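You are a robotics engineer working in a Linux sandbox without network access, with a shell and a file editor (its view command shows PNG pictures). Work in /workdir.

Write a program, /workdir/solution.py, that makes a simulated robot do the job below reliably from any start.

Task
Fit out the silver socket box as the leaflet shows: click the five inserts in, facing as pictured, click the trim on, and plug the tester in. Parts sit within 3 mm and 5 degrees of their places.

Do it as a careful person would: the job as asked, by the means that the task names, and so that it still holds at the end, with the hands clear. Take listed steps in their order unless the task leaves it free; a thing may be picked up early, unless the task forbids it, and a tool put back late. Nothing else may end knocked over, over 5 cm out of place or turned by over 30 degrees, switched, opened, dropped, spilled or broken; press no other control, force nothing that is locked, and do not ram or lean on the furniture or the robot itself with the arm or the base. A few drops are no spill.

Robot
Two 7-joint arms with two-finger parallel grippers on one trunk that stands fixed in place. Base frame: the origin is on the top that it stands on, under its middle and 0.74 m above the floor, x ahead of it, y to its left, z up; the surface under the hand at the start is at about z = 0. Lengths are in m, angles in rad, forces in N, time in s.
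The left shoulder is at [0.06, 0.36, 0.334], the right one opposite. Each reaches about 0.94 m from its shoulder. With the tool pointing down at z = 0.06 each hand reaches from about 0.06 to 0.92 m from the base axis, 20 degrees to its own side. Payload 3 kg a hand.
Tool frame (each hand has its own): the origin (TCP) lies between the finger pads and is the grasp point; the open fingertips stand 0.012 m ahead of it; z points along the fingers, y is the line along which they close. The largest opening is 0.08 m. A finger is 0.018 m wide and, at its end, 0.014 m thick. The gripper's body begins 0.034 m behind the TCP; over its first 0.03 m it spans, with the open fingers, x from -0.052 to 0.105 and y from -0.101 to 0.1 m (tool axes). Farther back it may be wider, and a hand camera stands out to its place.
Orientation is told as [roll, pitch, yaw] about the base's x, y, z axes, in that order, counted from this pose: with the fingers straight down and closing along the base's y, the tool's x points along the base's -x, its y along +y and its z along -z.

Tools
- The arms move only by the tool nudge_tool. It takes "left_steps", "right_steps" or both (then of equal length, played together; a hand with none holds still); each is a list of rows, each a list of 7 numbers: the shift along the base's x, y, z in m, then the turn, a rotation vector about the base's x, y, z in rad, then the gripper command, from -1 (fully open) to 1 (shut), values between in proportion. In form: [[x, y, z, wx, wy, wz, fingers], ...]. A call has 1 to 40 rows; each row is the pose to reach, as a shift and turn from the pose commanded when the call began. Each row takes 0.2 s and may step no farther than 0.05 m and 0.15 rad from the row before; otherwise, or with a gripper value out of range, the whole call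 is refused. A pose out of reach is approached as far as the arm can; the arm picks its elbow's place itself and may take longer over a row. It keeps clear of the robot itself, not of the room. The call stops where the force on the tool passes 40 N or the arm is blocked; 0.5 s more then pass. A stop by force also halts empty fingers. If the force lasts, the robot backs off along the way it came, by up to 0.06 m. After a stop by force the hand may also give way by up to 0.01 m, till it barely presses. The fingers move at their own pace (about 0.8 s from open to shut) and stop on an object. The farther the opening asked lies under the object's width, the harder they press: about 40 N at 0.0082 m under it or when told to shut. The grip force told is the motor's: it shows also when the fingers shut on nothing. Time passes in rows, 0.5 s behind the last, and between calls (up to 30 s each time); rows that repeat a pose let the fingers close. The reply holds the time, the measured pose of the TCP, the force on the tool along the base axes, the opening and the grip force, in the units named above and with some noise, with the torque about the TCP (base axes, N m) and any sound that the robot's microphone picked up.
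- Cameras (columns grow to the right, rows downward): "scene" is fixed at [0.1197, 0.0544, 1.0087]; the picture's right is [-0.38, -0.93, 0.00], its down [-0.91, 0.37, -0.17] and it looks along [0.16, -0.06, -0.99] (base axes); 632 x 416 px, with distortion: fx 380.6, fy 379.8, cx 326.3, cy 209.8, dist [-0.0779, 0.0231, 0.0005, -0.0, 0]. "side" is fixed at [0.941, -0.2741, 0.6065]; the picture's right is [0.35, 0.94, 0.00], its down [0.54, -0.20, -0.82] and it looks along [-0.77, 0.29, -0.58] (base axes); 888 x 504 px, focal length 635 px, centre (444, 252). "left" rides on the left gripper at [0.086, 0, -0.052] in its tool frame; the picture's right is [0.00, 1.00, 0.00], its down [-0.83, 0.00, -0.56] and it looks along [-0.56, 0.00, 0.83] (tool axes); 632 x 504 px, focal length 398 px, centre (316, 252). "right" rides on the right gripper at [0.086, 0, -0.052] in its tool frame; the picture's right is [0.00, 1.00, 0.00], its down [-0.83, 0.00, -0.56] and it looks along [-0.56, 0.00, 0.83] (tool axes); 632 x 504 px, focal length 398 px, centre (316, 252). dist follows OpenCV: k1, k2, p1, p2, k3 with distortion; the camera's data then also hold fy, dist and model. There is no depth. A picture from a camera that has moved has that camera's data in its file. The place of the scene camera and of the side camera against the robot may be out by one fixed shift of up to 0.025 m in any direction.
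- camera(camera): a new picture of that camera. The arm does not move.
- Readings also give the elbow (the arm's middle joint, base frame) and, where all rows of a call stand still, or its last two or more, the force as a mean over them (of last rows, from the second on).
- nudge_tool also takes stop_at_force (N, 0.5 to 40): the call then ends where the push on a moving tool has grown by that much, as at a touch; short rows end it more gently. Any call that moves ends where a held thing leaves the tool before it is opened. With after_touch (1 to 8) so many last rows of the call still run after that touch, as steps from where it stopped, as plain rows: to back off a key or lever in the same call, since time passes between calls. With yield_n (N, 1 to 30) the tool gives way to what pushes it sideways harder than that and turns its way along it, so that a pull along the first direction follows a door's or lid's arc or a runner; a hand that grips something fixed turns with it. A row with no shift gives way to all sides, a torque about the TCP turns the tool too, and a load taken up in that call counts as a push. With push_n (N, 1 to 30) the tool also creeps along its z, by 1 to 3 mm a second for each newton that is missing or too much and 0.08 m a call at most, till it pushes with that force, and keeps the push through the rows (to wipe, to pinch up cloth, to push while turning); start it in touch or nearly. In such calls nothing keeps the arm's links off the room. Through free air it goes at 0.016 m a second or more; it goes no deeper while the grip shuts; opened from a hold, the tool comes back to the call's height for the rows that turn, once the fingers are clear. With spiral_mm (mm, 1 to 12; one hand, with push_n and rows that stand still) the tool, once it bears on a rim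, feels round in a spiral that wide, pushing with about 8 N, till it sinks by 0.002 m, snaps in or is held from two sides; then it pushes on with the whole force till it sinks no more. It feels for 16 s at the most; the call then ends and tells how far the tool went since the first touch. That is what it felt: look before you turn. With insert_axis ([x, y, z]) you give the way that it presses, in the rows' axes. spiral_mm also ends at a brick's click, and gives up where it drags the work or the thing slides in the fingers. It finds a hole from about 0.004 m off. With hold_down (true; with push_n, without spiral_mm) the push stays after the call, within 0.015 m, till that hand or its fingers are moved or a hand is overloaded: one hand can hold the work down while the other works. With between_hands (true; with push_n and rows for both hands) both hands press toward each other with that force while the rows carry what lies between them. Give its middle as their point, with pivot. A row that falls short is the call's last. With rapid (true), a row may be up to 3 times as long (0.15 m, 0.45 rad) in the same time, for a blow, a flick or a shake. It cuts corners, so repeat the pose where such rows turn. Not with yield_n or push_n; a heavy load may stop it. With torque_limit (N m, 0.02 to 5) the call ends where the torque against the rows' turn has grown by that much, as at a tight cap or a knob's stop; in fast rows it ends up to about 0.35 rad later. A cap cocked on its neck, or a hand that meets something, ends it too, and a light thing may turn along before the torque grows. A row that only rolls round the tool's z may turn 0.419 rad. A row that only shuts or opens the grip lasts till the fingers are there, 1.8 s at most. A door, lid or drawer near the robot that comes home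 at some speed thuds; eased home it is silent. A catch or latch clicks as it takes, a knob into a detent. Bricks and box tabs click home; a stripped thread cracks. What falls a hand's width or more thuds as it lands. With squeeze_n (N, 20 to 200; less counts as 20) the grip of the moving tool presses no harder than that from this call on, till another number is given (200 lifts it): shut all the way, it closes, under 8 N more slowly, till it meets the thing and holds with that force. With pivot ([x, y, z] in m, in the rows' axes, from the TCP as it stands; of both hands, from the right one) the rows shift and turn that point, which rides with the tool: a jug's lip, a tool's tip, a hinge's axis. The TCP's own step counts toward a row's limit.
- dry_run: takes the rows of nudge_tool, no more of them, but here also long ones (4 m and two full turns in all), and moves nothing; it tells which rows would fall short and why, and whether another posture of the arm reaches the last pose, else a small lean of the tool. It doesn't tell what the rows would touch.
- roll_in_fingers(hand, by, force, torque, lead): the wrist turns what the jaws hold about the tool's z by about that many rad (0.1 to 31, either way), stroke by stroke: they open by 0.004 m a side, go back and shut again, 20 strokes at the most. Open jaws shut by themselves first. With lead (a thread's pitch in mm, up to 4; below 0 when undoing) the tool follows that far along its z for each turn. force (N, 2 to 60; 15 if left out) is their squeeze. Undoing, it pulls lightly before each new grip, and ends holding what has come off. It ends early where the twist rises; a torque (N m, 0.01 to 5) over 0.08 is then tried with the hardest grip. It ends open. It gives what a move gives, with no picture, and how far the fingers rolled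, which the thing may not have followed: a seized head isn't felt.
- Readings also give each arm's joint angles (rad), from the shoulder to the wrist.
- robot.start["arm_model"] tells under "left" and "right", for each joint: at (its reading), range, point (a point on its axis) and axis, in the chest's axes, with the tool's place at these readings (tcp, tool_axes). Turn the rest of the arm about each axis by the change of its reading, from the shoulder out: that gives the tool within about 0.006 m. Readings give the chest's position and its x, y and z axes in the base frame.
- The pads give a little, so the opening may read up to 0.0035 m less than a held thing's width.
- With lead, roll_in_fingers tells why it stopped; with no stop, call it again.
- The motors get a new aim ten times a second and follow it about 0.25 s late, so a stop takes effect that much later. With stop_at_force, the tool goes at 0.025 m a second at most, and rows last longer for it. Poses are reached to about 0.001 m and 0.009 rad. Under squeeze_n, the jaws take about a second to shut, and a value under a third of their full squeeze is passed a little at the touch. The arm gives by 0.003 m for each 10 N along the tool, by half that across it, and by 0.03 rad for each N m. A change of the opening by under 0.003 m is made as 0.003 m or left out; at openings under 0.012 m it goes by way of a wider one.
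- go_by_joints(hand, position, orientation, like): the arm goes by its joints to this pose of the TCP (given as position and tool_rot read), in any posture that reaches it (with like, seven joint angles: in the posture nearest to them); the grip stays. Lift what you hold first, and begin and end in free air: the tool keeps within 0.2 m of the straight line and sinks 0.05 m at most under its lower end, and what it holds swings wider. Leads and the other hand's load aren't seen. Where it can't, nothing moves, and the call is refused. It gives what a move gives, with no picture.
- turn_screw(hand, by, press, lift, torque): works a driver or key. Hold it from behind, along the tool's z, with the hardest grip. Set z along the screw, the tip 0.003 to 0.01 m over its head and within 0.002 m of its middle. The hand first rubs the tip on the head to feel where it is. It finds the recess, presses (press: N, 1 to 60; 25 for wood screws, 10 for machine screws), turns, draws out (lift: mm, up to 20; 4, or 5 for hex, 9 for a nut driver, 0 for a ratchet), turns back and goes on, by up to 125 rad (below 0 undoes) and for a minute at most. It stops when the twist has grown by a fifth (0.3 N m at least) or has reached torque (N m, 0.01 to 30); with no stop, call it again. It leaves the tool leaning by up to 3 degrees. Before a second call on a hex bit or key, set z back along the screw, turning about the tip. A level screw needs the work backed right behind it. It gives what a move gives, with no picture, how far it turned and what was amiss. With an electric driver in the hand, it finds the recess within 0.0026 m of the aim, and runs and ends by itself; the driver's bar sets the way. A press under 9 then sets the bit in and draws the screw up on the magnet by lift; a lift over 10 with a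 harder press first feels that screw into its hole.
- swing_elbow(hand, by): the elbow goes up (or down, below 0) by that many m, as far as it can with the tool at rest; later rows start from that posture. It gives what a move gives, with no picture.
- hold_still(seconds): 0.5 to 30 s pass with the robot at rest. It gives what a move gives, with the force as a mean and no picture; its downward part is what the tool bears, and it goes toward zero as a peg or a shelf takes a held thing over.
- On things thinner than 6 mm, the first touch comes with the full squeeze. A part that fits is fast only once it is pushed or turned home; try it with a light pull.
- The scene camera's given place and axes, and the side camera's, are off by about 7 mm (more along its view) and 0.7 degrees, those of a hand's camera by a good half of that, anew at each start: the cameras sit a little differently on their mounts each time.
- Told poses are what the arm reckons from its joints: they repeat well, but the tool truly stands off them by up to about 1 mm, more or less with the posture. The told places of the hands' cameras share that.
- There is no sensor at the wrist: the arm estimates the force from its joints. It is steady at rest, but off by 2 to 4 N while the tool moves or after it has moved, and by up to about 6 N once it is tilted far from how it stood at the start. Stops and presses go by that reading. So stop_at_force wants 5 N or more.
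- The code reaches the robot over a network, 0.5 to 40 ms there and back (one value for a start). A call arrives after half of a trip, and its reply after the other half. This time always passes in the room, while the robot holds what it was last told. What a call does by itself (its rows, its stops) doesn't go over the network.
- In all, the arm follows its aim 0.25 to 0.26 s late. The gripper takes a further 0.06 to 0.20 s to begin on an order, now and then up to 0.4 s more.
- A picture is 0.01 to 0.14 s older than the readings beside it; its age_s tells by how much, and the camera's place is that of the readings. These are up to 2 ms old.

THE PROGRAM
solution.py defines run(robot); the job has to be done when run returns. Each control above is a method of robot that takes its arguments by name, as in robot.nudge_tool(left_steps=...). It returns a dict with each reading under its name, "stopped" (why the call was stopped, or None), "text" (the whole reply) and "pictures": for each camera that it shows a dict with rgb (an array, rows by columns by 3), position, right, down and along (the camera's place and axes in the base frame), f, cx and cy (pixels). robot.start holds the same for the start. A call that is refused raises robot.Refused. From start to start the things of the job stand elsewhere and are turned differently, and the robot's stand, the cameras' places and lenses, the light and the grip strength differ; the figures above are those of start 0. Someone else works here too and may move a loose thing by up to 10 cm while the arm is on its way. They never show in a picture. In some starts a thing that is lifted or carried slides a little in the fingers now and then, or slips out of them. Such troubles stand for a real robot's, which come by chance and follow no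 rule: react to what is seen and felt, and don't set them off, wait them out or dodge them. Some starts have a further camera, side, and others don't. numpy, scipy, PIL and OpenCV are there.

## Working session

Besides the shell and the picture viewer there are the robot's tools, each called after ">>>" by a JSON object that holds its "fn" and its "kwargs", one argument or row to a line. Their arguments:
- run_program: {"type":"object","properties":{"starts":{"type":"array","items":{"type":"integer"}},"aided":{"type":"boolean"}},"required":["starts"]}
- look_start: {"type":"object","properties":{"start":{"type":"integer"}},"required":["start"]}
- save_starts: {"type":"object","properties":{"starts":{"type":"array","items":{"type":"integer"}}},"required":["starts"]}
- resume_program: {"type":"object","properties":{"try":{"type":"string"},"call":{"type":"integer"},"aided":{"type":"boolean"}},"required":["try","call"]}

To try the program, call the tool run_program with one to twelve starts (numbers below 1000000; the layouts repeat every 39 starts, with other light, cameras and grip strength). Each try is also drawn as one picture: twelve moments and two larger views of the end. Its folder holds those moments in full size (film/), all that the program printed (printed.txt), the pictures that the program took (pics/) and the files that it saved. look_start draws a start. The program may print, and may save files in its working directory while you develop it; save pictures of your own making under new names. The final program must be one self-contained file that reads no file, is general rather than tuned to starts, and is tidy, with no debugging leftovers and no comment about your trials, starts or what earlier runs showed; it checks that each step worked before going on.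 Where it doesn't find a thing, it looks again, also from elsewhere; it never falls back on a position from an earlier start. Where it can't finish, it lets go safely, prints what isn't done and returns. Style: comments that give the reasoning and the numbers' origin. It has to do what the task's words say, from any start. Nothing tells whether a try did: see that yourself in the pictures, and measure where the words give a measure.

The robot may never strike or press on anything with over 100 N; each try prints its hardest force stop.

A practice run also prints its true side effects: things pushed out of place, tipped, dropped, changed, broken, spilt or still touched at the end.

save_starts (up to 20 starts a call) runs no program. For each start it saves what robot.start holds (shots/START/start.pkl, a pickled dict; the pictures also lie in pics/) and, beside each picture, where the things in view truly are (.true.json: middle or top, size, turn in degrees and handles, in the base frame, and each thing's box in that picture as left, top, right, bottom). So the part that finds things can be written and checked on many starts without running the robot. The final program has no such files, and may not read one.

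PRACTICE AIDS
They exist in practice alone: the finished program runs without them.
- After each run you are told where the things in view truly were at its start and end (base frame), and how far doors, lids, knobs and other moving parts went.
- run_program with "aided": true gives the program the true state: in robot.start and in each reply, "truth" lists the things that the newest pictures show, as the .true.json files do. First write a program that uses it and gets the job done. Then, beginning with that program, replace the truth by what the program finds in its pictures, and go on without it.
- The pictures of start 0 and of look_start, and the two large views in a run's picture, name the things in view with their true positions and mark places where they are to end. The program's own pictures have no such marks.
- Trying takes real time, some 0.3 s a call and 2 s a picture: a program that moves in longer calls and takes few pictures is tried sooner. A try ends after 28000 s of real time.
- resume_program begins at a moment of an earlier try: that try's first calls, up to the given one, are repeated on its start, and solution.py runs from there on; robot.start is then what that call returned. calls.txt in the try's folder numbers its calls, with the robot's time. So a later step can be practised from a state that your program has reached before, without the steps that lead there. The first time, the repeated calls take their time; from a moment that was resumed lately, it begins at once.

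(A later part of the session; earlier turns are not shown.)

```bash
cd /workdir/dev; cat parts/g_job.py | head -c 29500
```

```text
# --------------------------------------------------------------------------------------- job

SURE = 0.55             # agreement from which on a fit is believed; clutter stays under 0.45
CLEAR = 0.75            # from close by, a right pose scores more than this, a nearly right one less


class Scout:
    """Moves the empty hands about and keeps the bench's map true to what they see."""

    def __init__(self, robot):
        self.body = Body(robot)
        chest = pose_at(robot.start["chest position"], np.array(robot.start["chest axes"]).T)
        self.arms = {hand: Arm(robot.start["arm_model"][hand], chest) for hand in HANDS}
        self.bench = Bench([arm.shoulder for arm in self.arms.values()])
        self.planner = Planner(self.arms, self.bench)
        self.fitted = []
        self.lost = {}          # things that are not where they were, and their last poses

    def fold(self):
        """Leave the start: straight up to 0.15 m over the leaflet's top, then to the sides."""
        for hand in HANDS:
            tool = self.body.tool(hand)
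            self.body.move(hand, [shifted(tool, max(0.42 - tool[2, 3], 0) * Z)])
        for hand in HANDS * 2:
            if not self.parked(hand):
                self.body.go(hand, self.arms[hand].pose(PARK), PARK)

    def parked(self, hand):
        return np.abs(self.body.joints(hand) - PARK).max() < 0.15

    def park(self, hand):
        if not self.parked(hand):
            self._follow(hand, PARK)

    def travel(self, hand, posture):
        self.park(HANDS[hand == "left"])
        self._follow(hand, posture)

    def _follow(self, hand, posture):
        body, arm = self.body, self.arms[hand]
        # Short legs leave the robot no choice of another way; where it refuses, shorter ones follow.
        for leg in (1.2, 0.6, 0.3):
            path = self.planner.joint_path(hand, body.joints(hand), posture, body.gap(hand))
            if path is None:
                body.withdraw(hand, 0.02)
                continue
            stops = [q for a, b in zip([body.joints(hand), *path], path)
                     for q in np.linspace(a, b, int(np.abs(b - a)[:6].max() / leg) + 2)[1:]]
            if all(body.go(hand, arm.pose(q), q) for q in stops):
                return
            if body.reading["stopped"]:
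                break
        self.planner.refused[hand].append(posture)
        raise Trouble(f"the {hand} arm found no way")

    def stand_at(self, tools, hands=HANDS, back=0.0):
        """Bring an open hand to, or that far short of, one of the tool poses; early ones first."""
        solids = self.bench.solids()
        tools = [tool for tool in tools if tool[0, 3] > 0 and clearance(solids, tool, PALM) > 4 * MM
                 and clearance(solids, backed(tool, back), hand_balls(OPEN)) > AMPLE]
        stances = [stance for hand in hands
                   for stance in self.planner.stances(hand, tools, self.body.joints(hand), back)]
        if not stances:
            raise Trouble("no arm can stand there")
        stance = min(stances, key=lambda s: s.cost + 0.5 * self.parked(s.hand) + 0.02 * s.index)
        self.travel(stance.hand, stance.posture)
        self.body.set_gap(stance.hand, OPEN)
        return stance.hand

    def look_at(self, target, distance, yaws, slant, hands=HANDS):
        tools = [looking(target, distance, yaw * DEG, slant * DEG) for yaw in yaws]
        return self.body.picture(self.stand_at(tools, hands))

    def tour(self, places, distance):
        """Pictures of each place from two sides, as far as the arms get there."""
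        tall = Solids(self.bench.trunk)
        for place in places:
            tools = [looking(place, distance + more, yaw * DEG, slant * DEG) for more in (0, 0.07)
                     for slant in (20, 5, 35) for yaw in range(0, 360, 45)]
            tools = [t for t in tools if not tall.hide(place[None], transform(t, CAMERA_AT[None])[0])]
            for _ in range(2):
                try:
                    view = self.body.picture(self.stand_at(tools))
                except Trouble:
                    continue
                tools = [tool for tool in tools if tool[:3, 1] @ view.tool[:3, 1] < 0.3]
                yield view

    def wider_tour(self):
        """From 0.42 m a picture takes in half a metre or more; the bench is 1.2 m by 0.9 m."""
        middle = self.bench.poses["box"][1, 3] if "box" in self.bench.poses else 0
        return self.tour(grid((0.14, 0.42), middle + np.array([0, 0.33, -0.33]), [0.04]), 0.42)

    def survey(self):
        """Find everything from above, and true the hand cameras on the empty box."""
        bench, views = self.bench, []
        for hand, side in SIDE.items():
            for target, distance, slant in (((0.28, 0.22 * side, 0), 0.5, 0),
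                                            ((0.5, 0.1 * side, 0), 0.55, 22)):
                views.append(self.look_at(np.array(target), distance, [0], slant, [hand]))
        bench.leaflet = find_leaflet(views[1::2]).pose
        turns = [turn(yaw * DEG * Z) @ FACING for yaw in range(-30, 31, 2)]
        for batch in itertools.chain([views], ([view] for view in self.wider_tour())):
            box = find_long(batch, SHAPES["box"], turns, bench.things())
            if box.score > SURE:
                break
        else:
            raise Trouble("the socket box is nowhere to be seen")
        bench.place_box([box.pose])
        bench.place_box([self.true_camera(hand) for hand in reversed(HANDS)])
        for name in ("trim", "stand", "tester", *sorted(INSERTS, key=lambda n: "black" in n)):
            fit = best_of(find(name, view, bench.things()) for view in views)
            if fit.score > SURE:
                bench.poses[name] = fit.pose
            else:
                self.lost[name] = None if fit.score < 0.35 else fit.pose
        self.seek_lost()
        if "trim" in bench.poses:
            bench.rest = shifted(bench.poses["trim"], -bench.poses["trim"][2, 3] * Z)

    def true_camera(self, hand):
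        """Calibrate on up to four views, at least 50 degrees apart. Gives the box as they show it."""
        views, box = [], self.bench.poses["box"]
        for x in 0.04 * np.array([1, -1, -1, 1]):
            tools = [looking(box[:3, 3] + x * box[:3, 0], distance, yaw * DEG, 30 * DEG)
                     for distance in (0.19, 0.26) for yaw in range(0, 360, 20)]
            tools = [t for t in tools if all(t[:3, 1] @ view.tool[:3, 1] < 0.64 for view in views)]
            try:
                views.append(self.body.picture(self.stand_at(tools, [hand])))
            except Trouble:
                continue
        fit = calibrate(views, box) if len(views) > 1 else NOTHING
        if fit.score < SURE:
            raise Trouble(f"the {hand} camera could not be trued on the box")
        return fit.pose

    def lose(self, name):
        self.lost[name] = self.bench.poses.pop(name, None)

    def seek_lost(self):
        """Look for each lost thing about where it was, then all over the bench."""
        for name, last in list(self.lost.items()):
            nearby = () if last is None else self.tour([np.r_[last[:2, 3], 0.04]], 0.3)
            pose = self.seek(name, nearby)
            pose = self.seek(name, self.wider_tour()) if pose is None else pose
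            del self.lost[name]
            if pose is not None:
                self.bench.poses[name] = pose

    def seek(self, name, tour):
        """The pose in which a tour shows a thing, or None. Odd finds get a closer look."""
        shape, others, sockets = SHAPES[name], self.bench.things(name), self.bench.sockets(name)
        views = []
        for view in tour:
            views.append(view)
            fit = best_of([find(name, view, others), find_seated(view, shape, sockets, others)])
            if fit.score > 0.7:
                return fit.pose
        for _, guess in distinct([fit for fit in find_fallen(name, views, others) if fit.score > 8], 3):
            close = list(self.tour([guess[:3, 3]], 0.3 if name == "trim" else 0.19))
            if (pose := confirm(close + views, shape, guess, others)) is not None:
                return pose
        return None

    def glance(self, hand, target):
        """Check the loose things that the hand sees well against the map."""
        view, bench = self.body.picture(hand), self.bench
        for name, pose in list(bench.poses.items()):
            shape, others = SHAPES[name], bench.things(name)
            if (name in ("box", *self.fitted) or np.linalg.norm(pose[:3, 3] - view.eye) > 0.32
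                    or colour_agreement([view], shape, pose, others)[1] < 0.5):
                continue
            fit = refit([view], shape, pose, others)
            if fit.score < SURE:
                fit = best_of([fit, find(name, view, others)])
            if fit.score < CLEAR and name == target and name != "trim":
                other = find_tumbled([view], shape, pose[:3, 3], others, max(shape.bottom(pose), 0))
                if evidence([view], shape, other, others) > evidence([view], shape, fit, others) + 4:
                    fit = other
            if fit.score > SURE:
                bench.poses[name] = fit.pose
            elif fit.score < (0.45 if name == target else 0.35):
                self.lose(name)


class Fitter(Scout):
    """Takes the parts to their seats and presses them home."""

    def fit(self, name):
        """Bring one part home, starting afresh from what is seen whenever a step fails."""
        barred, clicks, troubles = [], self.body.clicks, Counter()
        for _ in range(24):
            try:
                self.seek_lost()
                if name not in self.bench.poses:
                    self.lose(name)
                    raise Trouble("it is nowhere to be seen")
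                if self.entered(name):
                    self.press(name, clicks)
                    self.fitted.append(name)
                    return
                self.transfer(self.approach(self.choose(name, barred)))
                barred.clear()
            except Trouble as trouble:
                print(f"{name}: {trouble}")
                troubles[str(trouble)] += 1
                if troubles[str(trouble)] > 6:
                    break
        raise Trouble(f"the {name} could not be fitted")

    def entered(self, name, height=None):
        """Whether the part stands in its seat the right way round, at most that much proud."""
        pose = self.bench.poses[name]
        for goal in self.planner.seats(name):
            step = offset(goal.pose, pose)
            if (np.hypot(*step[:2]) < 3 * MM and np.linalg.norm(step[3:]) < 5 * DEG
                    and step[2] < (height or DEPTH[name] - 1.5 * MM)):
                return True
        return False

    def choose(self, name, barred):
        """Plan the next move. Its grip is barred, so that another is tried should it fail."""
        now = {hand: self.body.joints(hand) for hand in HANDS}
        plan = self.planner.next_move(name, now, barred) or self.planner.make_room(name, now, barred)
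        if plan is None:
            barred.clear()
            self.lose(name)
            raise Trouble("no way to take it")
        barred.append((plan.hand, self.bench.poses[plan.name] @ plan.grip.hold))
        return plan

    def approach(self, plan):
        """Stand off the part and make sure that the plan still holds."""
        bench, name, pose = self.bench, plan.name, self.bench.poses[plan.name]
        self.travel(plan.hand, plan.posture)
        self.body.set_gap(plan.hand, OPEN)
        self.glance(plan.hand, name)
        if self.lost or not near(pose, bench.poses[name], 6 * MM, 6 * DEG):
            raise Trouble("things do not lie as they did")
        grip = next(self.planner.takeable(name, bench.poses[name], [plan.grip], SCANT), None)
        if grip is None:
            raise Trouble("the fingers have less room than it seemed")
        return plan._replace(grip=grip)

    def transfer(self, plan):
        """One move of a part in one grip. If it fails on the way, the part goes back."""
        body, poses = self.body, self.bench.poses
        name, hand, grip, trail = plan.name, plan.hand, plan.grip, []
        try:
            self.straddle(hand, poses[name] @ grip.hold, grip)
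            grip = self.between_pads(name, hand, grip)[0]
            if not near(grip.hold, plan.grip.hold, 5 * MM, 8 * DEG):
                raise Trouble("it does not lie as it did")
            task = hand, name, grip, body.tool(hand), body.joints(hand), [self.end(name, grip, plan.goal)]
            way = self.planner.carry(*task, AMPLE) or self.planner.carry(*task, SCANT)
            if way is None:
                raise Trouble("no way to carry it")
            self.close(hand, grip)
            self.haul(hand, grip, way[2], trail)
            grip = (self.insert if plan.goal.slack else self.put_down)(name, hand, grip, plan.goal)
            proud = offset(plan.goal.pose @ grip.hold, body.tool(hand))[2]
            poses[name] = shifted(plan.goal.pose, proud * Z * bool(plan.goal.slack))
        except Trouble:
            if self.holds(hand, grip):
                body.move(hand, trail[:0:-1], 0.02)
            if self.holds(hand, grip):
                body.move(hand, trail[:1], 0.003, stop_at_force=8)
            if trail:
                poses[name] = body.tool(hand) @ inverse(grip.hold)
            self.lose(name)
            raise
        finally:
            self.let_go(hand, grip)

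    def holds(self, hand, grip):
        """The pads give by up to 3.5 mm. In a crooked grip a block may twist to its least width."""
        least = (35 * MM if grip.crooked else grip.width) - 4 * MM
        return self.body.asked_gap[hand] == 0 and least < self.body.gap(hand) < grip.width + 2 * MM

    def straddle(self, hand, take, grip):
        body = self.body
        body.set_gap(hand, grip.opening)
        if not (body.move(hand, [backed(take, 0.035)], 0.005, stop_at_force=10)
                and body.move(hand, [take], 0.003, stop_at_force=8)):
            raise Trouble("the fingers did not get round it")

    def close(self, hand, grip):
        self.body.set_gap(hand, 0)
        if not self.holds(hand, grip):
            raise Trouble("the fingers did not close on it")

    def check_held(self, hand, grip):
        if not self.holds(hand, grip):
            raise Trouble("it left the fingers")

    def between_pads(self, name, hand, grip):
        """The grip as a new picture shows it, since parts slide in the fingers; and the picture."""
        view = self.body.picture(hand)
        others = Solids(self.bench.things(name)).near(view.tool[:3, 3], 0.1).cuboids
        shape, pose = HELD[name], view.tool @ inverse(grip.hold)
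        if Solids(others).hide(transform(pose, shape.patches["point"]), view.eye).mean() > 0.8:
            return grip, view       # something stands between it and the camera
        may_swing = self.holds(hand, grip) or shape.lean(pose) > 3 * DEG
        fit = find_held(view, shape, grip.hold, others, may_swing)
        if fit.score < 0.35:
            raise Trouble("it cannot be made out between the fingers")
        return grip._replace(hold=inverse(fit.pose) @ view.tool), view

    def haul(self, hand, grip, path, trail):
        """Carry along the path, and add to the trail as much of it as was gone."""
        for _ in range(3):
            rest = path[len(trail):]
            arrived = self.body.move(hand, rest, 0.02)
            misses = [np.linalg.norm(offset(self.body.tool(hand), pose) * PACES) for pose in rest]
            trail += list(rest[:len(rest) if arrived else np.argmin(misses)])
            self.check_held(hand, grip)
            if arrived:
                return
            if self.body.reading["stopped"]:
                break
        raise Trouble("the arm did not get there")

    def end(self, name, grip, goal):
        ends = self.planner.ends(name, grip, [goal], SCANT)
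        if not ends:
            raise Trouble("held like this it cannot be let go")
        return ends[0]

    def box_in(self, view, guess, name, pose):
        """The box as it shows in the same picture as a part in that pose, so that errors cancel."""
        around = self.bench.things(name, "box", *INSERTS[:len(self.fitted)])
        around += SHAPES[name].placed(pose, MM)
        return refine([view], fitted_box(len(self.fitted)), guess, around, FIXED, doubt=3.5 * MM).pose

    def put_down(self, name, hand, grip, goal):
        """Lower the held part until it stands. Gives the grip as last seen."""
        body = self.body
        seen = grip if grip.crooked else self.between_pads(name, hand, grip)[0]
        if self.planner.ends(name, seen, [goal], SCANT):
            grip = seen
        release = self.end(name, grip, goal)[2]
        if body.move(hand, [shifted(release, 0.03 * Z)], 0.005, stop_at_force=8):
            body.move(hand, [release], 0.002, stop_at_force=6)
        self.check_held(hand, grip)
        if not near(body.tool(hand), release, 0.01, 3 * DEG):
            raise Trouble("it could not be set down")
        return grip

    def insert(self, name, hand, grip, goal):
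        """Lower the held part into its seat until it can be let go. Gives the grip as last seen."""
        body, box = self.body, self.bench.poses["box"]
        seat = inverse(box) @ goal.pose
        for _ in range(3):
            for _ in range(2):
                grip, view = self.between_pads(name, hand, grip)
                box = self.box_in(view, box, name, view.tool @ inverse(grip.hold))
                release = self.end(name, grip, goal)[2][2, 3]
                mouth = shifted(box @ seat @ grip.hold, DEPTH[name] * Z)
                poised = shifted(mouth, 3 * MM * Z)
                if not near(body.tool(hand), poised, 1.5 * MM, DEG):
                    body.move(hand, [poised], 4 * MM, stop_at_force=8)
                self.check_held(hand, grip)
            body.settle(hand, poised, transform(inverse(grip.hold), LEADING[name]))
            if self.ease_in(hand, grip, release, mouth[2, 3] - max(DEPTH[name] / 4, 3.5 * MM)):
                return grip
            body.move(hand, [shifted(body.tool(hand), 0.015 * Z)], 0.005)
            self.check_held(hand, grip)
        raise Trouble("it does not enter its seat")

    def ease_in(self, hand, grip, release, guided):
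        """Lower the tool toward the release height; whether it got down to the guided height."""
        body = self.body
        aim = body.tool(hand)[:3, 3]
        for tries in range(3):
            if tries:
                # Seats have only 0.5 mm of play, but their bevels push the hand the right way.
                shift = (body.tool(hand)[:3, 3] - aim) * [1, 1, 0]
                body.wiggle(hand, shift)
                aim = aim + shift
            self.check_held(hand, grip)
            body.lower(hand, release, 10)
            self.check_held(hand, grip)
            if body.tool(hand)[2, 3] < guided:
                return True
        return False

    def let_go(self, hand, grip):
        body = self.body
        if body.asked_gap[hand] == 0:
            body.set_gap(hand, min(max(body.gap(hand), grip.width) + 8 * MM, OPEN))
        body.withdraw(hand, 0.06)

    def press(self, name, clicks):
        """Push a part home that has entered its seat, and see that it is.

        It is pushed in the grip: under flat fingertips the arm would hit the stop hard when the
        clips let it in."""
        body, bench, seat = self.body, self.bench, self.bench.seat(name)
        choices = pushing_grips(name)
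        above = 0.06 + max(bench.poses[name][2, 3] - seat[2, 3], 0)
        hand = self.stand_at([seat @ grip.hold for grip in choices], back=above)
        grip = min(choices, key=lambda g: np.linalg.norm(offset(body.tool(hand), seat @ g.hold)))
        home = self.check_seated(name, body.picture(hand), DEPTH[name] - 1.5 * MM) @ grip.hold
        # Before it clicks, a part rests at least 1 mm proud.
        take = shifted(home, max(bench.poses[name][2, 3] - seat[2, 3], MM) * Z)
        try:
            self.straddle(hand, take, grip)
            self.close(hand, grip)
            # Push fits take up to 25 N, and the reading may be 4 N off.
            for force in (31, 36):
                self.push(hand, home, force)
                if body.clicks > clicks:
                    break
            else:
                self.try_pull(hand)
                self.push(hand, home, force)
        except Trouble:
            self.lose(name)
            raise
        finally:
            self.let_go(hand, grip)
        # The trim shows whole only along its length.
        distance, yaws = (0.24, (90, -90, 60, -60, 30, -30)) if name == "trim" else (0.17, range(0, 360, 45))
        self.check_seated(name, self.look_at(seat[:3, 3], distance, yaws, 30), 2 * MM)
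        bench.poses[name] = seat

    def push(self, hand, home, force):
        """Bear down slowly up to the force; arm and pads give by up to 5 mm for each 10 N."""
        body = self.body
        way, limit = body.tool(hand)[2, 3] - home[2, 3] + force * 0.5 * MM, body.force(hand)[2] + force
        for rows in np.array_split(np.full(int(way / (0.5 * MM)), -0.5 * MM), int(way / 0.02) + 1):
            growth = float(np.clip(limit - body.force(hand)[2], 5, force))
            if not body.rows(hand, np.outer(rows.cumsum(), UP), stop_at_force=growth):
                return
        raise Trouble("nothing bore up against the push")

    def try_pull(self, hand):
        """Take the weight off the part, then pull by 2 mm: a fast part holds with up to 7 N."""
        body = self.body
        for _ in range(3):
            body.rows(hand, [body.force(hand)[2] * 0.25 * MM * UP])
        height = body.tool(hand)[2, 3]
        body.rows(hand, np.outer((0.7, 1.4, 2), MM * UP))
        if body.tool(hand)[2, 3] > height + MM:
            raise Trouble("it has not clicked in")

    def check_seated(self, name, view, height):
        """See that a part is in its seat, at most that much proud. Gives the seat as seen."""
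        bench, box = self.bench, self.bench.poses["box"]
        drift = self.box_in(view, box, name, bench.poses[name]) @ inverse(box)
        view.place(inverse(drift) @ view.told)
        fit = find_seated(view, SHAPES[name], (bench.seat(name), bench.poses[name]), bench.things(name))
        bench.poses[name] = fit.pose
        if fit.score < 0.4 or not self.entered(name, height):
            self.lose(name)
            raise Trouble("it does not sit in its place")
        return drift @ bench.seat(name)


def run(robot):
    fitter = Fitter(robot)
    try:
        fitter.fold()
        fitter.survey()
        for name in PARTS:
            fitter.fit(name)
    except Trouble as trouble:
        print(f"Stopped: {trouble}.")
    for hand in HANDS:
        try:
            fitter.park(hand)
        except Trouble as trouble:
            print(f"Not parked: {trouble}.")
    missing = [name for name in PARTS if name not in fitter.fitted]
    print("Not fitted: " + ", ".join(missing) if missing else "All parts are fitted.")
```

```bash
cd /workdir/dev; cat parts/g_job.py | tail -c +29400; cat build.sh debug.py drop.py lg.sh ctx.sh show.py lib.py ed.py
```

```text
#!/bin/sh
cd /workdir/dev
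if [ "$1" = final ]; then cat parts/*.py > ../solution.py; else cat parts/*.py debug.py $1 > ../solution.py; fi
python -m py_compile ../solution.py && wc -l ../solution.py; date


# ---- DEBUG ONLY
import time as _time, traceback as _tb, pickle as _pk
np.set_printoptions(precision=1,suppress=True,linewidth=220)
_LOG=open('log.txt','w');_S={'n':0,'truth':{}}
def _log(*a): print(*a,file=_LOG,flush=True)
def _p(T): return None if T is None else np.r_[T[:3,3]*1000,Rotation.from_matrix(T[:3,:3]).as_euler('xyz')/DEG]
def _o(a,b): return offset(a,b)*np.repeat([1000,1/DEG],3)
class _Spy:
    def __init__(s,r):
        s.r=r;s.start=dict(r.start);s.Refused=r.Refused
        if not all(h in s.start['pictures'] for h in HANDS):
            s.start.update(r.hold_still(seconds=.5));s.start['pictures']={h:r.camera(camera=h)['pictures'][h] for h in HANDS}
    def __getattr__(s,k):
        def f(**kw):
            try: r=getattr(s.r,k)(**kw)
            except s.r.Refused as e: _log('   REFUSED',k,e,kw.get('like'),_S['f'].body.joints(kw.get('hand','left')).tolist());raise
            _S['n']+=1
            h=kw.get('hand') or kw.get('camera') or ('left' if 'left_steps' in kw else 'right')
            if k in('camera','dry_run'): _log('  #%d'%_S['n'],k,h)
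            else: _log('  #%d t%.0f'%(_S['n'],r['t']),k[:5],h[0],np.array(r[h+'_position'])*1000,np.array(r[h+'_tool_rot'])/DEG,'F',np.array(r[h+'_wrist_force']),'gap %.1f'%(r[h+'_finger_gap']*1000),r['stopped'] or '',('HEARD '+r['heard']) if 'heard' in r else '', ('dq %.2f'%np.abs(np.array(kw['like'])-r[h+'_joint angles']).max()) if 'like' in kw else '')
            for t in r.get('truth',[]):
                old=_S['truth'].get(t['name']);new=(*t['centre'],t['yaw'],t['tilt'])
                if old!=new: _log('       true',t['name'],new)
                _S['truth'][t['name']]=new
            return r
        return f
def _wrap(owner,name,show):
    old=getattr(owner,name) if owner else globals()[name]
    def f(*a,**k):
        t=_time.process_time();r=old(*a,**k);_log(name,show(r,*a),'(%.1fs)'%(_time.process_time()-t));return r
    setattr(owner,name,f) if owner else globals().__setitem__(name,f)
_nm=lambda sh:[k for k,v in [*SHAPES.items(),*HELD.items()] if v is sh][0]
_wrap(None,'find',lambda r,n,v,o:f'{n} {r.score:.2f} {_p(r.pose)}')
_wrap(None,'find_fallen',lambda r,n,v,o:f'{n} {len(v)} '+' | '.join(f'{f.score:.0f} {_p(f.pose)}' for f in distinct(r,3)))
_wrap(None,'refit',lambda r,v,sh,p,o:f'{_nm(sh)} {r.score:.2f} {_p(r.pose)} d{_o(p,r.pose)}')
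_wrap(None,'find_seated',lambda r,v,sh,p,o:f'{_nm(sh)} {r.score:.2f} {_p(r.pose)} d{_o(p[0],r.pose) if len(p) else 0}')
_wrap(None,'find_held',lambda r,v,sh,h,o,m:f'{_nm(sh)} {r.score:.2f} d{_o(inverse(h),inverse(v.tool)@r.pose)}')
_wrap(None,'confirm',lambda r,v,sh,p,o:f'{_nm(sh)} {len(v)} {_p(r)}')
_wrap(None,'find_leaflet',lambda r,v:f'{r.score:.2f} {_p(r.pose)}')
_wrap(None,'calibrate',lambda r,v,b:f'{len(v)} {r.score:.2f} {_p(r.pose)} mount {_p(v[0].camera.mount)}')
for _k in('next_move','make_room'): _wrap(Planner,_k,lambda r,s,n,*a:f'{n} '+('NONE' if r is None else f'{r.hand} take {_p(s.bench.poses[getattr(r,"name",n)]@r.grip.hold)} goal {_p(r.goal.pose)} slack {r.goal.slack} open {r.grip.opening:.3f}'))
_wrap(Fitter,'box_in',lambda r,s,v,g,n,*a:f'{_o(s.bench.seat(n),r@inverse(s.bench.poses["box"])@s.bench.seat(n))}')
_pic=Body.picture
def _picture(s,h):
    v=_pic(s,h);_S.setdefault('views',[]).append((_S['n'],h,v.tool,s.gap(h),v.camera.mount,v.camera.grey,dict(_S['f'].bench.poses),_S['f'].bench.leaflet,_S['f'].bench.rest,list(_S['f'].fitted),{k:s.joints(k) for k in HANDS}));return v
Body.picture=_picture
_init=Fitter.__init__
def _i(s,r): _init(s,r);_S['f']=s
Fitter.__init__=_i
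_ti=Trouble.__init__
def _t(s,*a): _ti(s,*a);_log('TROUBLE',*a)
Trouble.__init__=_t
_fit=Fitter.fit
def _f(s,n): _log('=====',n);return _fit(s,n)
Fitter.fit=_f
_run=run
def run(robot):
    try: _run(_Spy(robot))
    except Exception: _log(_tb.format_exc());raise
    finally: _pk.dump(_S.get('views'),open('views.pkl','wb'))
_haul=Fitter.haul;_dropped=set();_rng=np.random.default_rng()
_tr=Fitter.transfer
def _transfer(s,plan): _S['name']=plan.name;return _tr(s,plan)
Fitter.transfer=_transfer
def _h(s,hand,grip,path,trail):
    n=_S['name']
    if n in _dropped or _rng.random()<.15: return _haul(s,hand,grip,path,trail)
    _dropped.add(n);b=s.body
    _haul(s,hand,grip,path[:int(len(path)*_rng.uniform(.35,1))],trail)
    t=b.tool(hand);a=0 if n=='trim' else _rng.uniform(-.7,.7)
    goal=pose_at(t[:3,3]+.015*Z,turn(a*t[:3,1])@t[:3,:3]);way=line(t,offset(t,goal),6)
    q,ok=s.arms[hand].follow(b.joints(hand),way[None],True)
    if ok[0] and s.planner.spare(hand,q,s.bench.solids(n)).min()>.015 and s.planner.passing(n,grip,way).min()>.012: b.move(hand,[goal]);trail+=[t]
    _log('DROP',n,a);b.set_gap(hand,.08);b.robot.hold_still(seconds=1);b.set_gap(hand,0);s.check_held(hand,grip)
Fitter.haul=_h
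#!/bin/sh
# lg.sh run [from-pattern]: condensed log
awk -v p="${2:-.}" '$0~p{on=1} on' /workdir/runs/$1*/log.txt | grep -v '^       true \|go_by.*  dq 0.0\| camera ' | sed 's/stopped in row \([0-9]*\) ([a-z]* hand): the force on the tool changed.*tool got/TOUCH r\1/; s/; the commanded pose is now the measured one//; s/  */ /g; s/(0.[0-9]s)//' | cut -c1-170
#!/bin/sh
# ctx.sh run pattern before after [count]
grep -v ' camera \|true socket box\|true trim rest\|true keypad' /workdir/runs/$1*/log.txt | grep -B$3 -A$4 -m${5:-1} "$2" | sed 's/stopped in row \([0-9]*\) ([a-z]* hand): the force on the tool changed.*tool got/TOUCH r\1/; s/; the commanded pose is now the measured one//; s/  */ /g; s/(0.[0-9]s)//' | cut -c1-170
# show.py run n n n ... : raw views with the bench map overlaid
from lib import *
RV=runviews(sys.argv[1]);ims=[]
for a in sys.argv[2:]:
    if '_' in a: RV=runviews(a);continue
    v=getview(RV,int(a));ims.append(draw(v,[(n,p) for n,p in v.bench.poses.items()],k=1))
w=3 if len(ims)>4 else 2
while len(ims)%w: ims.append(ims[0]*0)
cv2.imwrite('../v/a.png',np.vstack([np.hstack(ims[k:k+w]) for k in range(0,len(ims),w)]))
from common import *
import glob as _g
exec(compile(''.join(open(f).read() for f in sorted(_g.glob('/workdir/dev/parts/*.py'))),'/workdir/dev/all.py','exec'))
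open('/workdir/dev/all.py','w').write(''.join(open(f).read() for f in sorted(_g.glob('/workdir/dev/parts/*.py'))))
CAM=pose_at(CAMERA_AT,turn(turn_vector(np.array([[0,1,0],[-.8268,0,-.5625],CAMERA_ALONG]).T)))
def mkview(f,cam,gap=.08):
    p=loadpic(f);told=pose_at(p['position'],turn(turn_vector(np.array([p['right'],p['down'],p['along']]).T)))
    v=View(p,cam,gap);v.raw=p['rgb'];v.file=f;return v
TN={'red insert':'red breaker insert','white insert':'white socket insert','black insert':'black socket insert','blue insert':'blue charger insert','green insert':'green network insert','tester':'yellow socket tester','trim':'black trim frame','stand':'tester stand'}
def tpose(T,n):
    t=T.get(TN[n])
    if not t: return None
    R=turn(t['yaw']*DEG*Z)
    if n=='tester': R=R@turn(t['tilt']*DEG*X); return pose_at(t['centre']+R[:,2]*.01,R)
    return pose_at(t['centre'],R)
def err(n,a,b):
    o=min([offset(b@pose_at(axes=turn(k*np.pi*Z)),a) for k in range(1+SHAPES[n].twofold)],key=lambda o:np.linalg.norm(o[3:]))
    return np.round(np.r_[o[:3]*1000,o[3:]/DEG],1)
def draw(v,items,k=2,crop=None,others=()):
    im=cv2.resize(np.clip(v.rgb[:,:,::-1]*150,0,255).astype(np.uint8),None,fx=k,fy=k,interpolation=cv2.INTER_CUBIC)
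    for n,p in items:
        m=match(v,SHAPES[n],p,others,3)
        for uv,mi,tr in zip(v.project(m.edges['point']),m.miss,m.trust):
            cv2.circle(im,tuple(((uv+.5)*k-.5).round().astype(int).tolist()),1,(0,255,0) if tr>.5 and abs(mi)<1 else (0,255,255) if tr>.5 else (255,0,255),-1)
    if crop is not None:
        c=((v.project(items[0][1][:3,3])+.5)*k);im=cv2.getRectSubPix(im,(crop,crop),tuple(c.tolist()))
    return im[::-1,::-1]
def runviews(run):
    d=sorted(glob.glob(f'/workdir/runs/{run}')+[]or glob.glob(f'/workdir/runs/{run}*'))[0];L=pickle.load(open(d+'/views.pkl','rb'))
    fs=[f for f in sorted(glob.glob(d+'/pics/*.png'),key=lambda f:int(f.split('/')[-1].split('_')[0])) if '/000_' not in f]
    return {l[0]:(f,l) for f,l in zip(fs[-len(L):],L)}
def getview(RV,n,s=0):
    f,(k,h,tool,gap,mount,grey,poses,leaf,rest,fitted,q)=RV[n];c=Camera(inverse(tool)@told_pose(loadpic(f)));c.mount=mount;c.grey=grey
    v=View(loadpic(f),c,gap);v.hand=h;v.q=q;v.fitted=fitted;v.file=f;v.gap=gap
    S=start(s);arms={h:Arm(S['arm_model'][h],pose_at(S['chest position'])) for h in HANDS}
    b=Bench([a.shoulder for a in arms.values()]);b.poses=dict(poses);b.leaflet=leaf;b.rest=rest;v.bench=b;v.arms=arms
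    return v
def pp(T): return None if T is None else np.round(np.r_[T[:3,3]*1000,Rotation.from_matrix(T[:3,:3]).as_euler('xyz')/DEG],1)
def sub(part,old,new,end=None):
    import glob
    p=glob.glob(f'/workdir/dev/parts/{part}_*')[0];s=open(p).read()
    assert s.count(old)==1,(s.count(old),old)
    i=s.index(old);j=i+len(old) if end is None else s.index(end,i+1)
    open(p,'w').write(s[:i]+new+s[j:])
```

```bash
cd /workdir/dev; for r in 038_start24 038_start44; do echo "=== $r"; tail -n 60 ../runs/$r*/log.txt | grep -v ' camera ' | cut -c1-200 | head -50; done
```

```text
=== 038_start24
refit white insert 0.00 [296.5 -30.6  19.    0.    0.  -90.1] d[ -3.5  -5.5 -12.    0.    0.    0. ] (0.1s)
refit white insert 0.00 [296.4 -84.1  19.    0.    0.  -90.1] d[ -3.5  -7.  -12.    0.    0.    0. ] (0.1s)
refit white insert 0.00 [ 296.3 -137.6   19.     0.     0.   -90.1] d[ -3.5  -8.5 -12.    0.    0.    0. ] (0.1s)
find_seated white insert 0.00 [300.2  26.9  31.    0.    0.  -90.1] d[0. 0. 0. 0. 0. 0.] (0.4s)
  #164 t423 go_by l [370.6 360.1 439. ] [ 0.  -0.1 -0.2] F [-0.9 -0.1  2.1] gap 79.8   dq 0.01
  #165 t424 go_by r [ 347.2 -354.8  362.8] [ 0.  14.2 -0.2] F [ 2.4 -1.6  0.6] gap 80.1   dq 0.00
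find white insert 0.12 [597.7 -21.7  19.    0.   -0.  123.4] (1.1s)
refit white insert 0.00 [300.9  38.4  19.    0.    0.  -90.1] d[  0.7  11.5 -12.    0.    0.    0. ] (0.1s)
refit white insert 0.00 [300.8 -15.2  19.    0.    0.  -90.1] d[  0.7   9.9 -12.    0.    0.    0. ] (0.1s)
refit white insert 0.11 [301.4 -77.5  34.2   2.4   8.9 -91.6] d[ 1.5 -0.4  3.2  8.8 -2.5 -1.7] (0.1s)
refit white insert 0.07 [ 300.4 -134.2   37.9    0.    -0.   -91.2] d[ 0.6 -5.1  6.9 -0.  -0.  -1.1] (0.1s)
find_seated white insert 0.08 [300.  -77.1  28.6  -0.    0.  -90.1] d[  -0.2 -104.    -2.4    0.     0.     0. ] (0.5s)
  #167 t429 go_by r [ 420.  -427.6  362.9] [ 0.2 14.2 90.1] F [ 2.5 -1.1  0. ] gap 80.1   dq 0.00
find white insert 0.13 [ 609.6 -104.2   19.    -0.    -0.    15.3] (1.2s)
refit white insert 0.00 [296.6  42.7  19.    0.    0.  -90.1] d[ -3.6  15.9 -12.    0.    0.    0. ] (0.1s)
refit white insert 0.09 [297.  -18.9  31.   -0.   -0.   89.6] d[ -3.1   6.3  -0.   -0.   -0.  179.7] (0.1s)
refit white insert 0.20 [ 304.9  -91.3   42.7  -13.7   -4.8 -174.5] d[  5.  -14.2  11.7   6.2  14.7 -84.4] (0.1s)
refit white insert 0.10 [ 296.3 -128.5   31.5   -0.     0.   -90.9] d[-3.6  0.7  0.5  0.   0.  -0.7] (0.1s)
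find_seated white insert 0.14 [300.  -25.1  36.   -0.    0.  179.9] d[ -0.2 -52.    5.    0.   -0.  -90. ] (0.6s)
refit white insert 0.22 [ 613.  -128.9   29.3   31.    21.4  -76.1] d[ 0.5  0.3 -1.   2.1 -0.   0.8] (0.2s)
refit white insert 0.24 [ 357.7 -196.1   21.4  -98.5    5.2   94.2] d[ 0.1 -0.2  0.  -1.4 -1.9 -0.3] (0.2s)
refit white insert -0.16 [118.2 518.8  25.5   2.6 -30.5  88.5] d[ 0.   0.1  0.   0.9  0.  -0.1] (0.1s)
refit white insert 0.19 [ 180.8 -622.3   42.6 -175.2  -57.9   84.2] d[-0.3  1.1  1.7 -0.  -0.4  0.3] (0.1s)
refit white insert 0.31 [ 545.4 -624.4   37.4  135.6  -39.8  146.7] d[-0.2  0.3  0.4 -0.1  0.  -0.1] (0.1s)
refit white insert 0.03 [ 432.3 -648.5   20.1   65.7    2.3   -1.4] d[ 2.2 -1.  -2.1 -0.4 -1.6  1. ] (0.1s)
refit white insert 0.20 [ 603.1 -124.3   63.5  -46.6   49.4  160.7] d[-0.   0.   0.   0.1 -0.  -0. ] (0.3s)
refit white insert 0.15 [602.9 -29.   66.1  -2.1 -58.7  -5.8] d[ 0.  -0.2 -0.1 -1.4  0.  -0.7] (0.2s)
refit white insert 0.36 [ -54.2  -40.1   70.4  100.1   -6.7 -177.1] d[ -1.    1.   -1.3 -14.  174.9 -35.4] (0.1s)
find_fallen white insert 12 5 [ -54.2  -40.1   70.4  100.1   -6.7 -177.1] | 1 [ 545.4 -624.4   37.4  135.6  -39.8  146.7] | -14 [ 357.7 -196.1   21.4  -98.5    5.2   94.2] (72.4s)
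TROUBLE it is nowhere to be seen
Traceback (most recent call last):
  File "solution.py", line 2179, in run
    try: _run(_Spy(robot))
         ~~~~^^^^^^^^^^^^^
  File "solution.py", line 2110, in run
    fitter.fit(name)
    ~~~~~~~~~~^^^^^^
  File "solution.py", line 2175, in _f
    def _f(s,n): _log('=====',n);return _fit(s,n)
                                        ~~~~^^^^^
  File "solution.py", line 1838, in fit
    self.seek_lost()
    ~~~~~~~~~~~~~~^^
  File "solution.py", line 1788, in seek_lost
    pose = self.seek(name, nearby)
  File "solution.py", line 1803, in seek
    for _, guess in distinct([fit for fit in find_fallen(name, views, others) if fit.score > 8], 3):
                                             ~~~~~~~~~~~^^^^^^^^^^^^^^^^^^^^^
  File "solution.py", line 2151, in f
    t=_time.process_time();r=old(*a,**k);_log(name,show(r,*a),'(%.1fs)'%(_time.process_time()-t));return r
=== 038_start44
       true blue charger insert (0.25, 0.123, 0.063, -91.0, 1)
  #356 t884 nudge l [250.3 121.3  56.4] [  0.1 -15.   89.6] F [ 1.2 -0.4 -0.4] gap 44.2   
       true blue charger insert (0.25, 0.123, 0.037, -91.0, 0)
  #357 t885 nudge l [250.3 121.3  56.4] [  0.1 -15.   89.6] F [ 1.2 -0.3  0.1] gap 53.3   
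       true blue charger insert (0.25, 0.123, 0.032, -90.0, 0)
  #358 t888 nudge l [249.8 106.4 114.6] [  0.1 -15.   89.6] F [ 0.7 -0.3  0.1] gap 53.3   
  #359 t890 go_by l [264.9 104.2 230.1] [  0.1 -14.9  89.6] F [ 1.  -0.4  0. ] gap 53.3   dq 0.01
  #360 t893 go_by l [330.4 296.8 168.2] [ -51.2   11.8 -137.8] F [ 0.2 -0.7  0. ] gap 53.3   dq 0.01
  #361 t895 go_by l [370.6 360.  438.5] [ 0.  -0.3  0.2] F [0.9 0.1 0.1] gap 53.3   dq 0.00
  #362 t898 go_by r [249.9 123.2 122. ] [-0.2 -0.1 89.9] F [ 0.7  1.2 -2.8] gap 79.8   dq 0.02
box_in [ 0.5  0.   0.2  0.1  0.  -0.1] (0.0s)
refit blue insert 0.91 [249.9 122.9  32.3   0.    0.  -89.8] d[ 0.1 -0.1  1.3  0.  -0.   0.4] (0.1s)
refit blue insert 0.58 [249.8 128.8  32.6  -0.1   4.9 -89.8] d[ 0.   5.8 -4.8  4.9  0.1  0.4] (0.1s)
find_seated blue insert 0.92 [249.9 122.9  32.2   0.    0.  -90.2] d[ 0.1 -0.   1.2  0.  -0.   0. ] (0.2s)
  #364 t900 nudge r [250.2 122.9 122.1] [-0.2 -0.2 89.8] F [ 0.6  1.  -2.7] gap 52.8   
  #365 t901 nudge r [250.4 122.8  93.4] [ 0.1  0.3 89.8] F [ 0.2  0.4 -1.1] gap 52.8   
  #366 t904 nudge r [250.5 123.2  57.2] [-0.1 -0.1 89.8] F [ 0.7  0.9 -2. ] gap 52.8   
  #367 t906 nudge r [250.4 123.4  57.3] [ 0.1 -0.3 89.5] F [ 1.2  1.3 -1.1] gap 43.9   
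  #368 t912 nudge r [250.1 123.6  55.9] [ 0.1 -0.4 89.6] F [1.1 1.5 0.1] gap 43.9 stopped in row 25 (right hand): the force on the tool changed by as much as was asked; the commanded pose now lies on 
       true blue charger insert (0.25, 0.123, 0.031, -90.0, 0)
  #369 t913 nudge r [250.1 123.6  55.8] [ 0.1 -0.4 89.6] F [ 1.3  1.3 -0.2] gap 52.8   
  #370 t916 nudge r [250.  122.4 115.7] [ 0.1 -0.4 89.5] F [ 0.5  1.7 -2.5] gap 52.8   
  #371 t917 go_by r [249.9 119.8 119.7] [ 0.   4.3 90. ] F [ 1.6  1.4 -2.5] gap 52.8   dq 0.00
  #372 t918 nudge r [249.9 119.8 119.6] [ 0.   4.3 90. ] F [ 1.5  1.4 -2.5] gap 79.8   
box_in [ 0.4  0.2  0.1  0.  -0.  -0. ] (0.0s)
refit blue insert 0.91 [249.9 123.   31.2   0.    0.  -90.2] d[ 0.1  0.1  0.2  0.  -0.   0. ] (0.1s)
refit blue insert 0.91 [249.9 123.   31.2   0.    0.  -90.2] d[ 0.   0.1 -1.   0.  -0.  -0. ] (0.1s)
find_seated blue insert 0.92 [249.9 123.   31.2   0.    0.  -90.2] d[ 0.1  0.   0.2  0.  -0.   0. ] (0.2s)
===== green insert
TROUBLE it is nowhere to be seen
Traceback (most recent call last):
  File "solution.py", line 2179, in run
    try: _run(_Spy(robot))
         ~~~~^^^^^^^^^^^^^
  File "solution.py", line 2110, in run
    fitter.fit(name)
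    ~~~~~~~~~~^^^^^^
  File "solution.py", line 2175, in _f
    def _f(s,n): _log('=====',n);return _fit(s,n)
                                        ~~~~^^^^^
  File "solution.py", line 1838, in fit
    self.seek_lost()
    ~~~~~~~~~~~~~~^^
  File "solution.py", line 1788, in seek_lost
    pose = self.seek(name, nearby)
  File "solution.py", line 1803, in seek
    for _, guess in distinct([fit for fit in find_fallen(name, views, others) if fit.score > 8], 3):
                                             ~~~~~~~~~~~^^^^^^^^^^^^^^^^^^^^^
  File "solution.py", line 2151, in f
    t=_time.process_time();r=old(*a,**k);_log(name,show(r,*a),'(%.1fs)'%(_time.process_time()-t));return r
```

```bash
cd /workdir/dev; grep -n 'green\|TROUBLE\|DROP\|=====' ../runs/038_start44*/log.txt | cut -c1-200 | head -80; echo; grep -n 'true white\|^find white\|find_fallen\|confirm\|TROUBLE\|DROP\|=====\| camera ' ../runs/038_start24*/log.txt | cut -c1-220 | sed -n '/===== white/,$p'
```

```text
6:       true green network insert (0.294, 0.419, 0.019, 98.0, 0)
38:TROUBLE no arm can stand there
39:TROUBLE no arm can stand there
72:find green insert 0.91 [294.4 417.9  19.    0.   -0.   98. ] (0.6s)
73:find green insert 0.93 [295.5 415.6  19.    0.    0.   98.2] (0.6s)
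74:find green insert 0.00 None (0.3s)
75:find green insert 0.00 None (0.4s)
80:===== red insert
94:TROUBLE no way to carry it
122:DROP red insert -0.36851361356912
127:TROUBLE it left the fingers
223:===== white insert
237:refit green insert 0.95 [294.5 418.3  19.    0.1  -0.   98.1] d[-1.   2.7  0.1 -0.   0.1 -0.1] (0.1s)
242:find_held green insert 0.86 d[ 0.1 -0.1  0.2  0.   0.   0. ] (0.1s)
244:       true green network insert (0.295, 0.419, 0.019, 98.0, 0)
246:       true green network insert (0.325, 0.425, 0.087, 96.0, 0)
248:       true green network insert (0.322, 0.424, 0.102, 96.0, 9)
249:DROP green insert 0.16070420560557608
251:       true green network insert (0.264, 0.421, 0.022, 109.0, 86)
254:TROUBLE it left the fingers
260:find green insert 0.00 None (0.5s)
261:refit green insert 0.00 [247.4  57.7  19.    0.    0.  -90.2] d[ -2.2 -13.3 -12.    0.    0.    0. ] (0.1s)
262:find_seated green insert 0.00 [249.6  71.   31.    0.    0.  -90.2] d[0. 0. 0. 0. 0. 0.] (0.1s)
265:find green insert 0.00 None (0.5s)
266:refit green insert 0.00 [247.4  56.4  19.    0.    0.  -90.2] d[ -2.2 -14.6 -12.    0.    0.    0. ] (0.1s)
267:find_seated green insert 0.00 [249.6  71.   31.    0.    0.  -90.2] d[0. 0. 0. 0. 0. 0.] (0.1s)
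268:refit green insert 0.88 [264.  420.5  21.7 -86.    0.1 108.9] d[ 0.  0. -0.  0. -0.  0.] (0.2s)
269:refit green insert 0.44 [358.6 207.3  39.1 142.8  33.   83.5] d[-0.1  0.   0.   0.1  0.8 -0.5] (0.2s)
270:refit green insert 0.88 [264.  420.5  21.7  86.   -0.1 -71.1] d[ 0. -0. -0. -0. -0.  0.] (0.2s)
271:refit green insert 0.34 [261.9 330.9  46.3  86.1  -0.   -0.4] d[  -0.7   -5.5  -15.     1.2 -175.8   22.5] (0.2s)
272:find_fallen green insert 2 50 [264.  420.5  21.7 -86.    0.1 108.9] | 50 [264.  420.5  21.7  86.   -0.1 -71.1] | 14 [358.6 207.3  39.1 142.8  33.   83.5] (23.3s)
274:       true green network insert (0.253, 0.426, 0.022, 111.0, 86)
276:       true green network insert (0.25, 0.428, 0.022, 112.0, 86)
278:       true green network insert (0.196, 0.459, 0.022, 114.0, 86)
284:refit green insert 0.77 [263.9 421.   21.6  86.1  -0.  -71.6] d[  -0.1    0.5   -0.  -170.1  -57.4   12.3] (0.1s)
285:refit green insert 0.42 [264.  420.8  21.6  86.1  -0.1 -71.4] d[ 0.1 -0.2  0.  -0.1  0.   0.1] (0.3s)
286:refit green insert 0.00 [263.7 420.3  21.6 -86.1  -0.  104.4] d[-0.3 -0.2 -0.   0.1 -0.  -4.5] (0.1s)
287:refit green insert 0.42 [264.  420.8  21.6 -86.1   0.1 108.6] d[ 0.3  0.6  0.  -0.1  0.   4.2] (0.3s)
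288:refit green insert 0.87 [264.3 420.4  21.6 -86.1   0.  108.7] d[ 0.3 -0.  -0.   0.1 -0.  -0.2] (0.1s)
289:refit green insert 0.42 [264.  420.8  21.6 -86.1   0.1 108.6] d[-0.3  0.4  0.  -0.1 -0.  -0.2] (0.3s)
290:refit green insert 0.42 [264.  420.8  21.6  -0.8 -86.1  19.4] d[-0. -0.  0. -0.  0. -0.] (0.2s)
291:confirm green insert 4 None (8.8s)
300:refit green insert 0.00 [261.1 423.6  21.6  86.1  -0.  -72.8] d[-2.9  3.1 -0.   0.1 -0.  -1.7] (0.1s)
301:refit green insert 0.17 [264.3 420.4  21.7  86.1  -0.1 -71.2] d[ 3.2 -3.1  0.  -0.1  0.   1.5] (0.3s)
302:refit green insert 0.00 [263.6 421.   21.6  86.1   0.  -64.2] d[-0.4  0.5 -0.   0.1 -0.   6.9] (0.1s)
303:refit green insert 0.17 [264.3 420.5  21.6  86.1  -0.  -71.2] d[ 0.7 -0.5  0.  -0.   0.  -7. ] (0.2s)
304:refit green insert 0.87 [264.3 420.4  21.6  86.1  -0.  -71.3] d[ 0.3 -0.  -0.   0.1 -0.  -0.2] (0.1s)
305:refit green insert 0.17 [264.3 420.5  21.6  86.1  -0.  -71.2] d[ 0.  0. -0.  0. -0.  0.] (0.2s)
306:refit green insert 0.17 [ 264.3  420.5   21.6    0.    86.1 -161.2] d[ 0.  0. -0.  0. -0. -0.] (0.3s)
307:confirm green insert 4 None (8.3s)
312:refit green insert 0.16 [359.4 207.7  41.8 144.7  33.8  84.2] d[ 0.8  0.5  2.7 -0.6  1.6 -0.3] (0.1s)
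313:refit green insert 0.23 [359.6 207.7  40.9 139.7  35.1  83. ] d[ 0.2 -0.1 -1.  -1.7 -3.9  1.6] (0.2s)
314:refit green insert 0.20 [ 357.6  205.3   39.3 -131.6  -24.5 -101.7] d[  -1.1   -2.     0.2 -105.    78.1  109.8] (0.1s)
315:refit green insert 0.22 [ 357.8  204.4   37.2 -148.4   42.3 -169.8] d[  0.3  -0.9  -2.1  61.8 -37.  -56.7] (0.2s)
316:refit green insert 0.49 [358.5 207.4  39.3 144.   33.   83.7] d[-0.2  0.1  0.1  0.2  0.9 -0.4] (0.1s)
317:refit green insert 0.26 [358.5 206.3  37.5 139.5  32.8  83.3] d[ 0.  -1.1 -1.8 -0.2 -3.7  2. ] (0.2s)
318:refit green insert 0.47 [ 360.1  190.1   24.5 -167.8   -3.7  172.8] d[ 0.   0.   0.1 -0.   0.   0.1] (0.2s)
319:confirm green insert 4 None (7.1s)
323:find green insert 0.00 None (0.4s)
324:refit green insert 0.00 [251.1  68.4  19.   -0.    0.  -90. ] d[  1.5  -2.6 -12.    0.    0.    0.2] (0.1s)
325:find_seated green insert 0.00 [249.6  70.9  26.3   0.    0.  -90.2] d[-0.  -0.  -4.7  0.  -0.   0. ] (0.1s)
328:find green insert 0.26 [194.9 458.2  19.    0.    0.   22.1] (0.7s)
329:refit green insert 0.00 [252.1  67.1  19.    0.    0.   19.5] d[  2.5  -3.8 -12.    0.   -0.  109.7] (0.1s)
330:find_seated green insert 0.00 [249.6  71.   26.1   0.   -0.  -90.2] d[-0.   0.  -4.9 -0.  -0.  -0. ] (0.1s)
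333:find green insert 0.27 [195.5 458.7  19.    0.   -0.  113.1] (0.9s)
334:refit green insert 0.00 [253.4  59.3  19.    0.    0.  -90.2] d[  3.8 -11.6 -12.    0.    0.    0. ] (0.1s)
335:find_seated green insert 0.00 [249.6  71.   31.    0.    0.  -90.2] d[0. 0. 0. 0. 0. 0.] (0.1s)
338:find green insert 0.00 None (0.6s)
339:refit green insert 0.00 [250.1  50.9  19.    0.   -0.   -1.9] d[  0.5 -20.  -12.   -0.   -0.   88.4] (0.1s)
340:find_seated green insert 0.00 [249.6  71.   31.5   0.    0.  -90.2] d[-0.  -0.   0.5  0.  -0.  -0. ] (0.1s)
344:find green insert 0.00 None (0.5s)
345:refit green insert 0.00 [ 243.7   72.2   33.6  -10.3   -8.2 -178.5] d[ -5.9   1.3   2.6   1.5  14.4 -88.6] (0.1s)
346:find_seated green insert 0.00 [249.6  71.   31.1  -0.   -0.  -90.2] d[ 0.   0.   0.1 -0.   0.  -0. ] (0.1s)
349:find green insert 0.00 None (0.5s)
350:refit green insert 0.00 [252.9  73.5  19.    0.   -0.  -90.2] d[  3.3   2.6 -12.   -0.   -0.    0. ] (0.1s)
351:find_seated green insert 0.00 [249.6  71.   31.   -0.   -0.  -90.2] d[ 0. -0.  0. -0.  0.  0.] (0.1s)
354:find green insert 0.00 None (0.6s)
355:refit green insert 0.00 [247.6  66.3  19.   -0.    0.   90.4] d[  -2.    -4.7  -12.     0.    -0.  -179.4] (0.1s)
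356:find_seated green insert 0.00 [249.6  70.9  35.2   0.    0.  -90.2] d[-0.  -0.   4.2  0.  -0.   0. ] (0.1s)
359:find green insert 0.00 None (0.5s)

231:===== white insert
234:  #105 camera left
240:  #109 camera left
244:       true white socket insert (0.26, 0.016, 0.087, 58.0, 0)
246:       true white socket insert (0.266, 0.026, 0.106, 58.0, 34)
247:DROP white insert 0.5925098231315351
249:       true white socket insert (0.097, 0.164, 0.022, 29.0, 86)
252:TROUBLE it left the fingers
258:  #121 camera left
259:find white insert 0.20 [ 386.6 -230.7   19.    -0.    -0.  -177.8] (1.1s)
266:  #123 camera left
267:find white insert 0.08 [ 402.     1.8   19.     0.     0.  -130.4] (1.2s)
284:find_fallen white insert 2 35 [ 277.8 -119.5   77.3 -116.5   34.3   74.7] | 17 [ 389.1 -208.3   37.5  -29.5   45.   -35.9] | 17 [ 332.1 -146.3   60.4  163.2   58.6  -20.6] (34.5s)
286:  #125 camera left
288:  #127 camera left
296:confirm white insert 4 None (8.6s)
299:  #130 camera left
301:  #132 camera left
309:confirm white insert 4 None (6.4s)
311:  #134 camera left
313:  #136 camera left
321:confirm white insert 4 None (8.1s)
323:  #138 camera left
324:find white insert 0.15 [ 303.  -194.6   19.     0.    -0.     0.6] (1.1s)
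331:  #140 camera left
332:find white insert 0.18 [ 69.6 270.1  19.   -0.   -0.   57.1] (1.1s)
342:  #145 camera right
343:find white insert 0.18 [  62.3  275.8   19.     0.     0.  -179.9] (1.0s)
351:  #148 camera left
352:find white insert 0.00 None (0.7s)
360:  #151 camera right
361:find white insert 0.08 [ 309.9 -252.8   19.    -0.     0.  -171.6] (1.2s)
369:  #154 camera right
370:find white insert 0.09 [ 317.4 -255.5   19.    -0.    -0.  -179.2] (1.0s)
377:  #156 camera right
378:find white insert 0.18 [ 608.9 -134.5   19.    -0.     0.     3.3] (1.3s)
385:  #158 camera right
386:find white insert 0.16 [ 321.1 -166.9   19.     0.    -0.    -1. ] (1.2s)
394:  #161 camera left
395:find white insert 0.00 None (0.7s)
402:  #163 camera left
403:find white insert 0.00 None (0.5s)
411:  #166 camera right
412:find white insert 0.12 [597.7 -21.7  19.    0.   -0.  123.4] (1.1s)
419:  #168 camera right
420:find white insert 0.13 [ 609.6 -104.2   19.    -0.    -0.    15.3] (1.2s)
435:find_fallen white insert 12 5 [ -54.2  -40.1   70.4  100.1   -6.7 -177.1] | 1 [ 545.4 -624.4   37.4  135.6  -39.8  146.7] | -14 [ 357.7 -196.1   21.4  -98.5    5.2   94.2] (72.4s)
436:TROUBLE it is nowhere to be seen
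445:    def _f(s,n): _log('=====',n);return _fit(s,n)
453:    for _, guess in distinct([fit for fit in find_fallen(name, views, others) if fit.score > 8], 3):
458:  File "solution.py", line 891, in find_fallen
```

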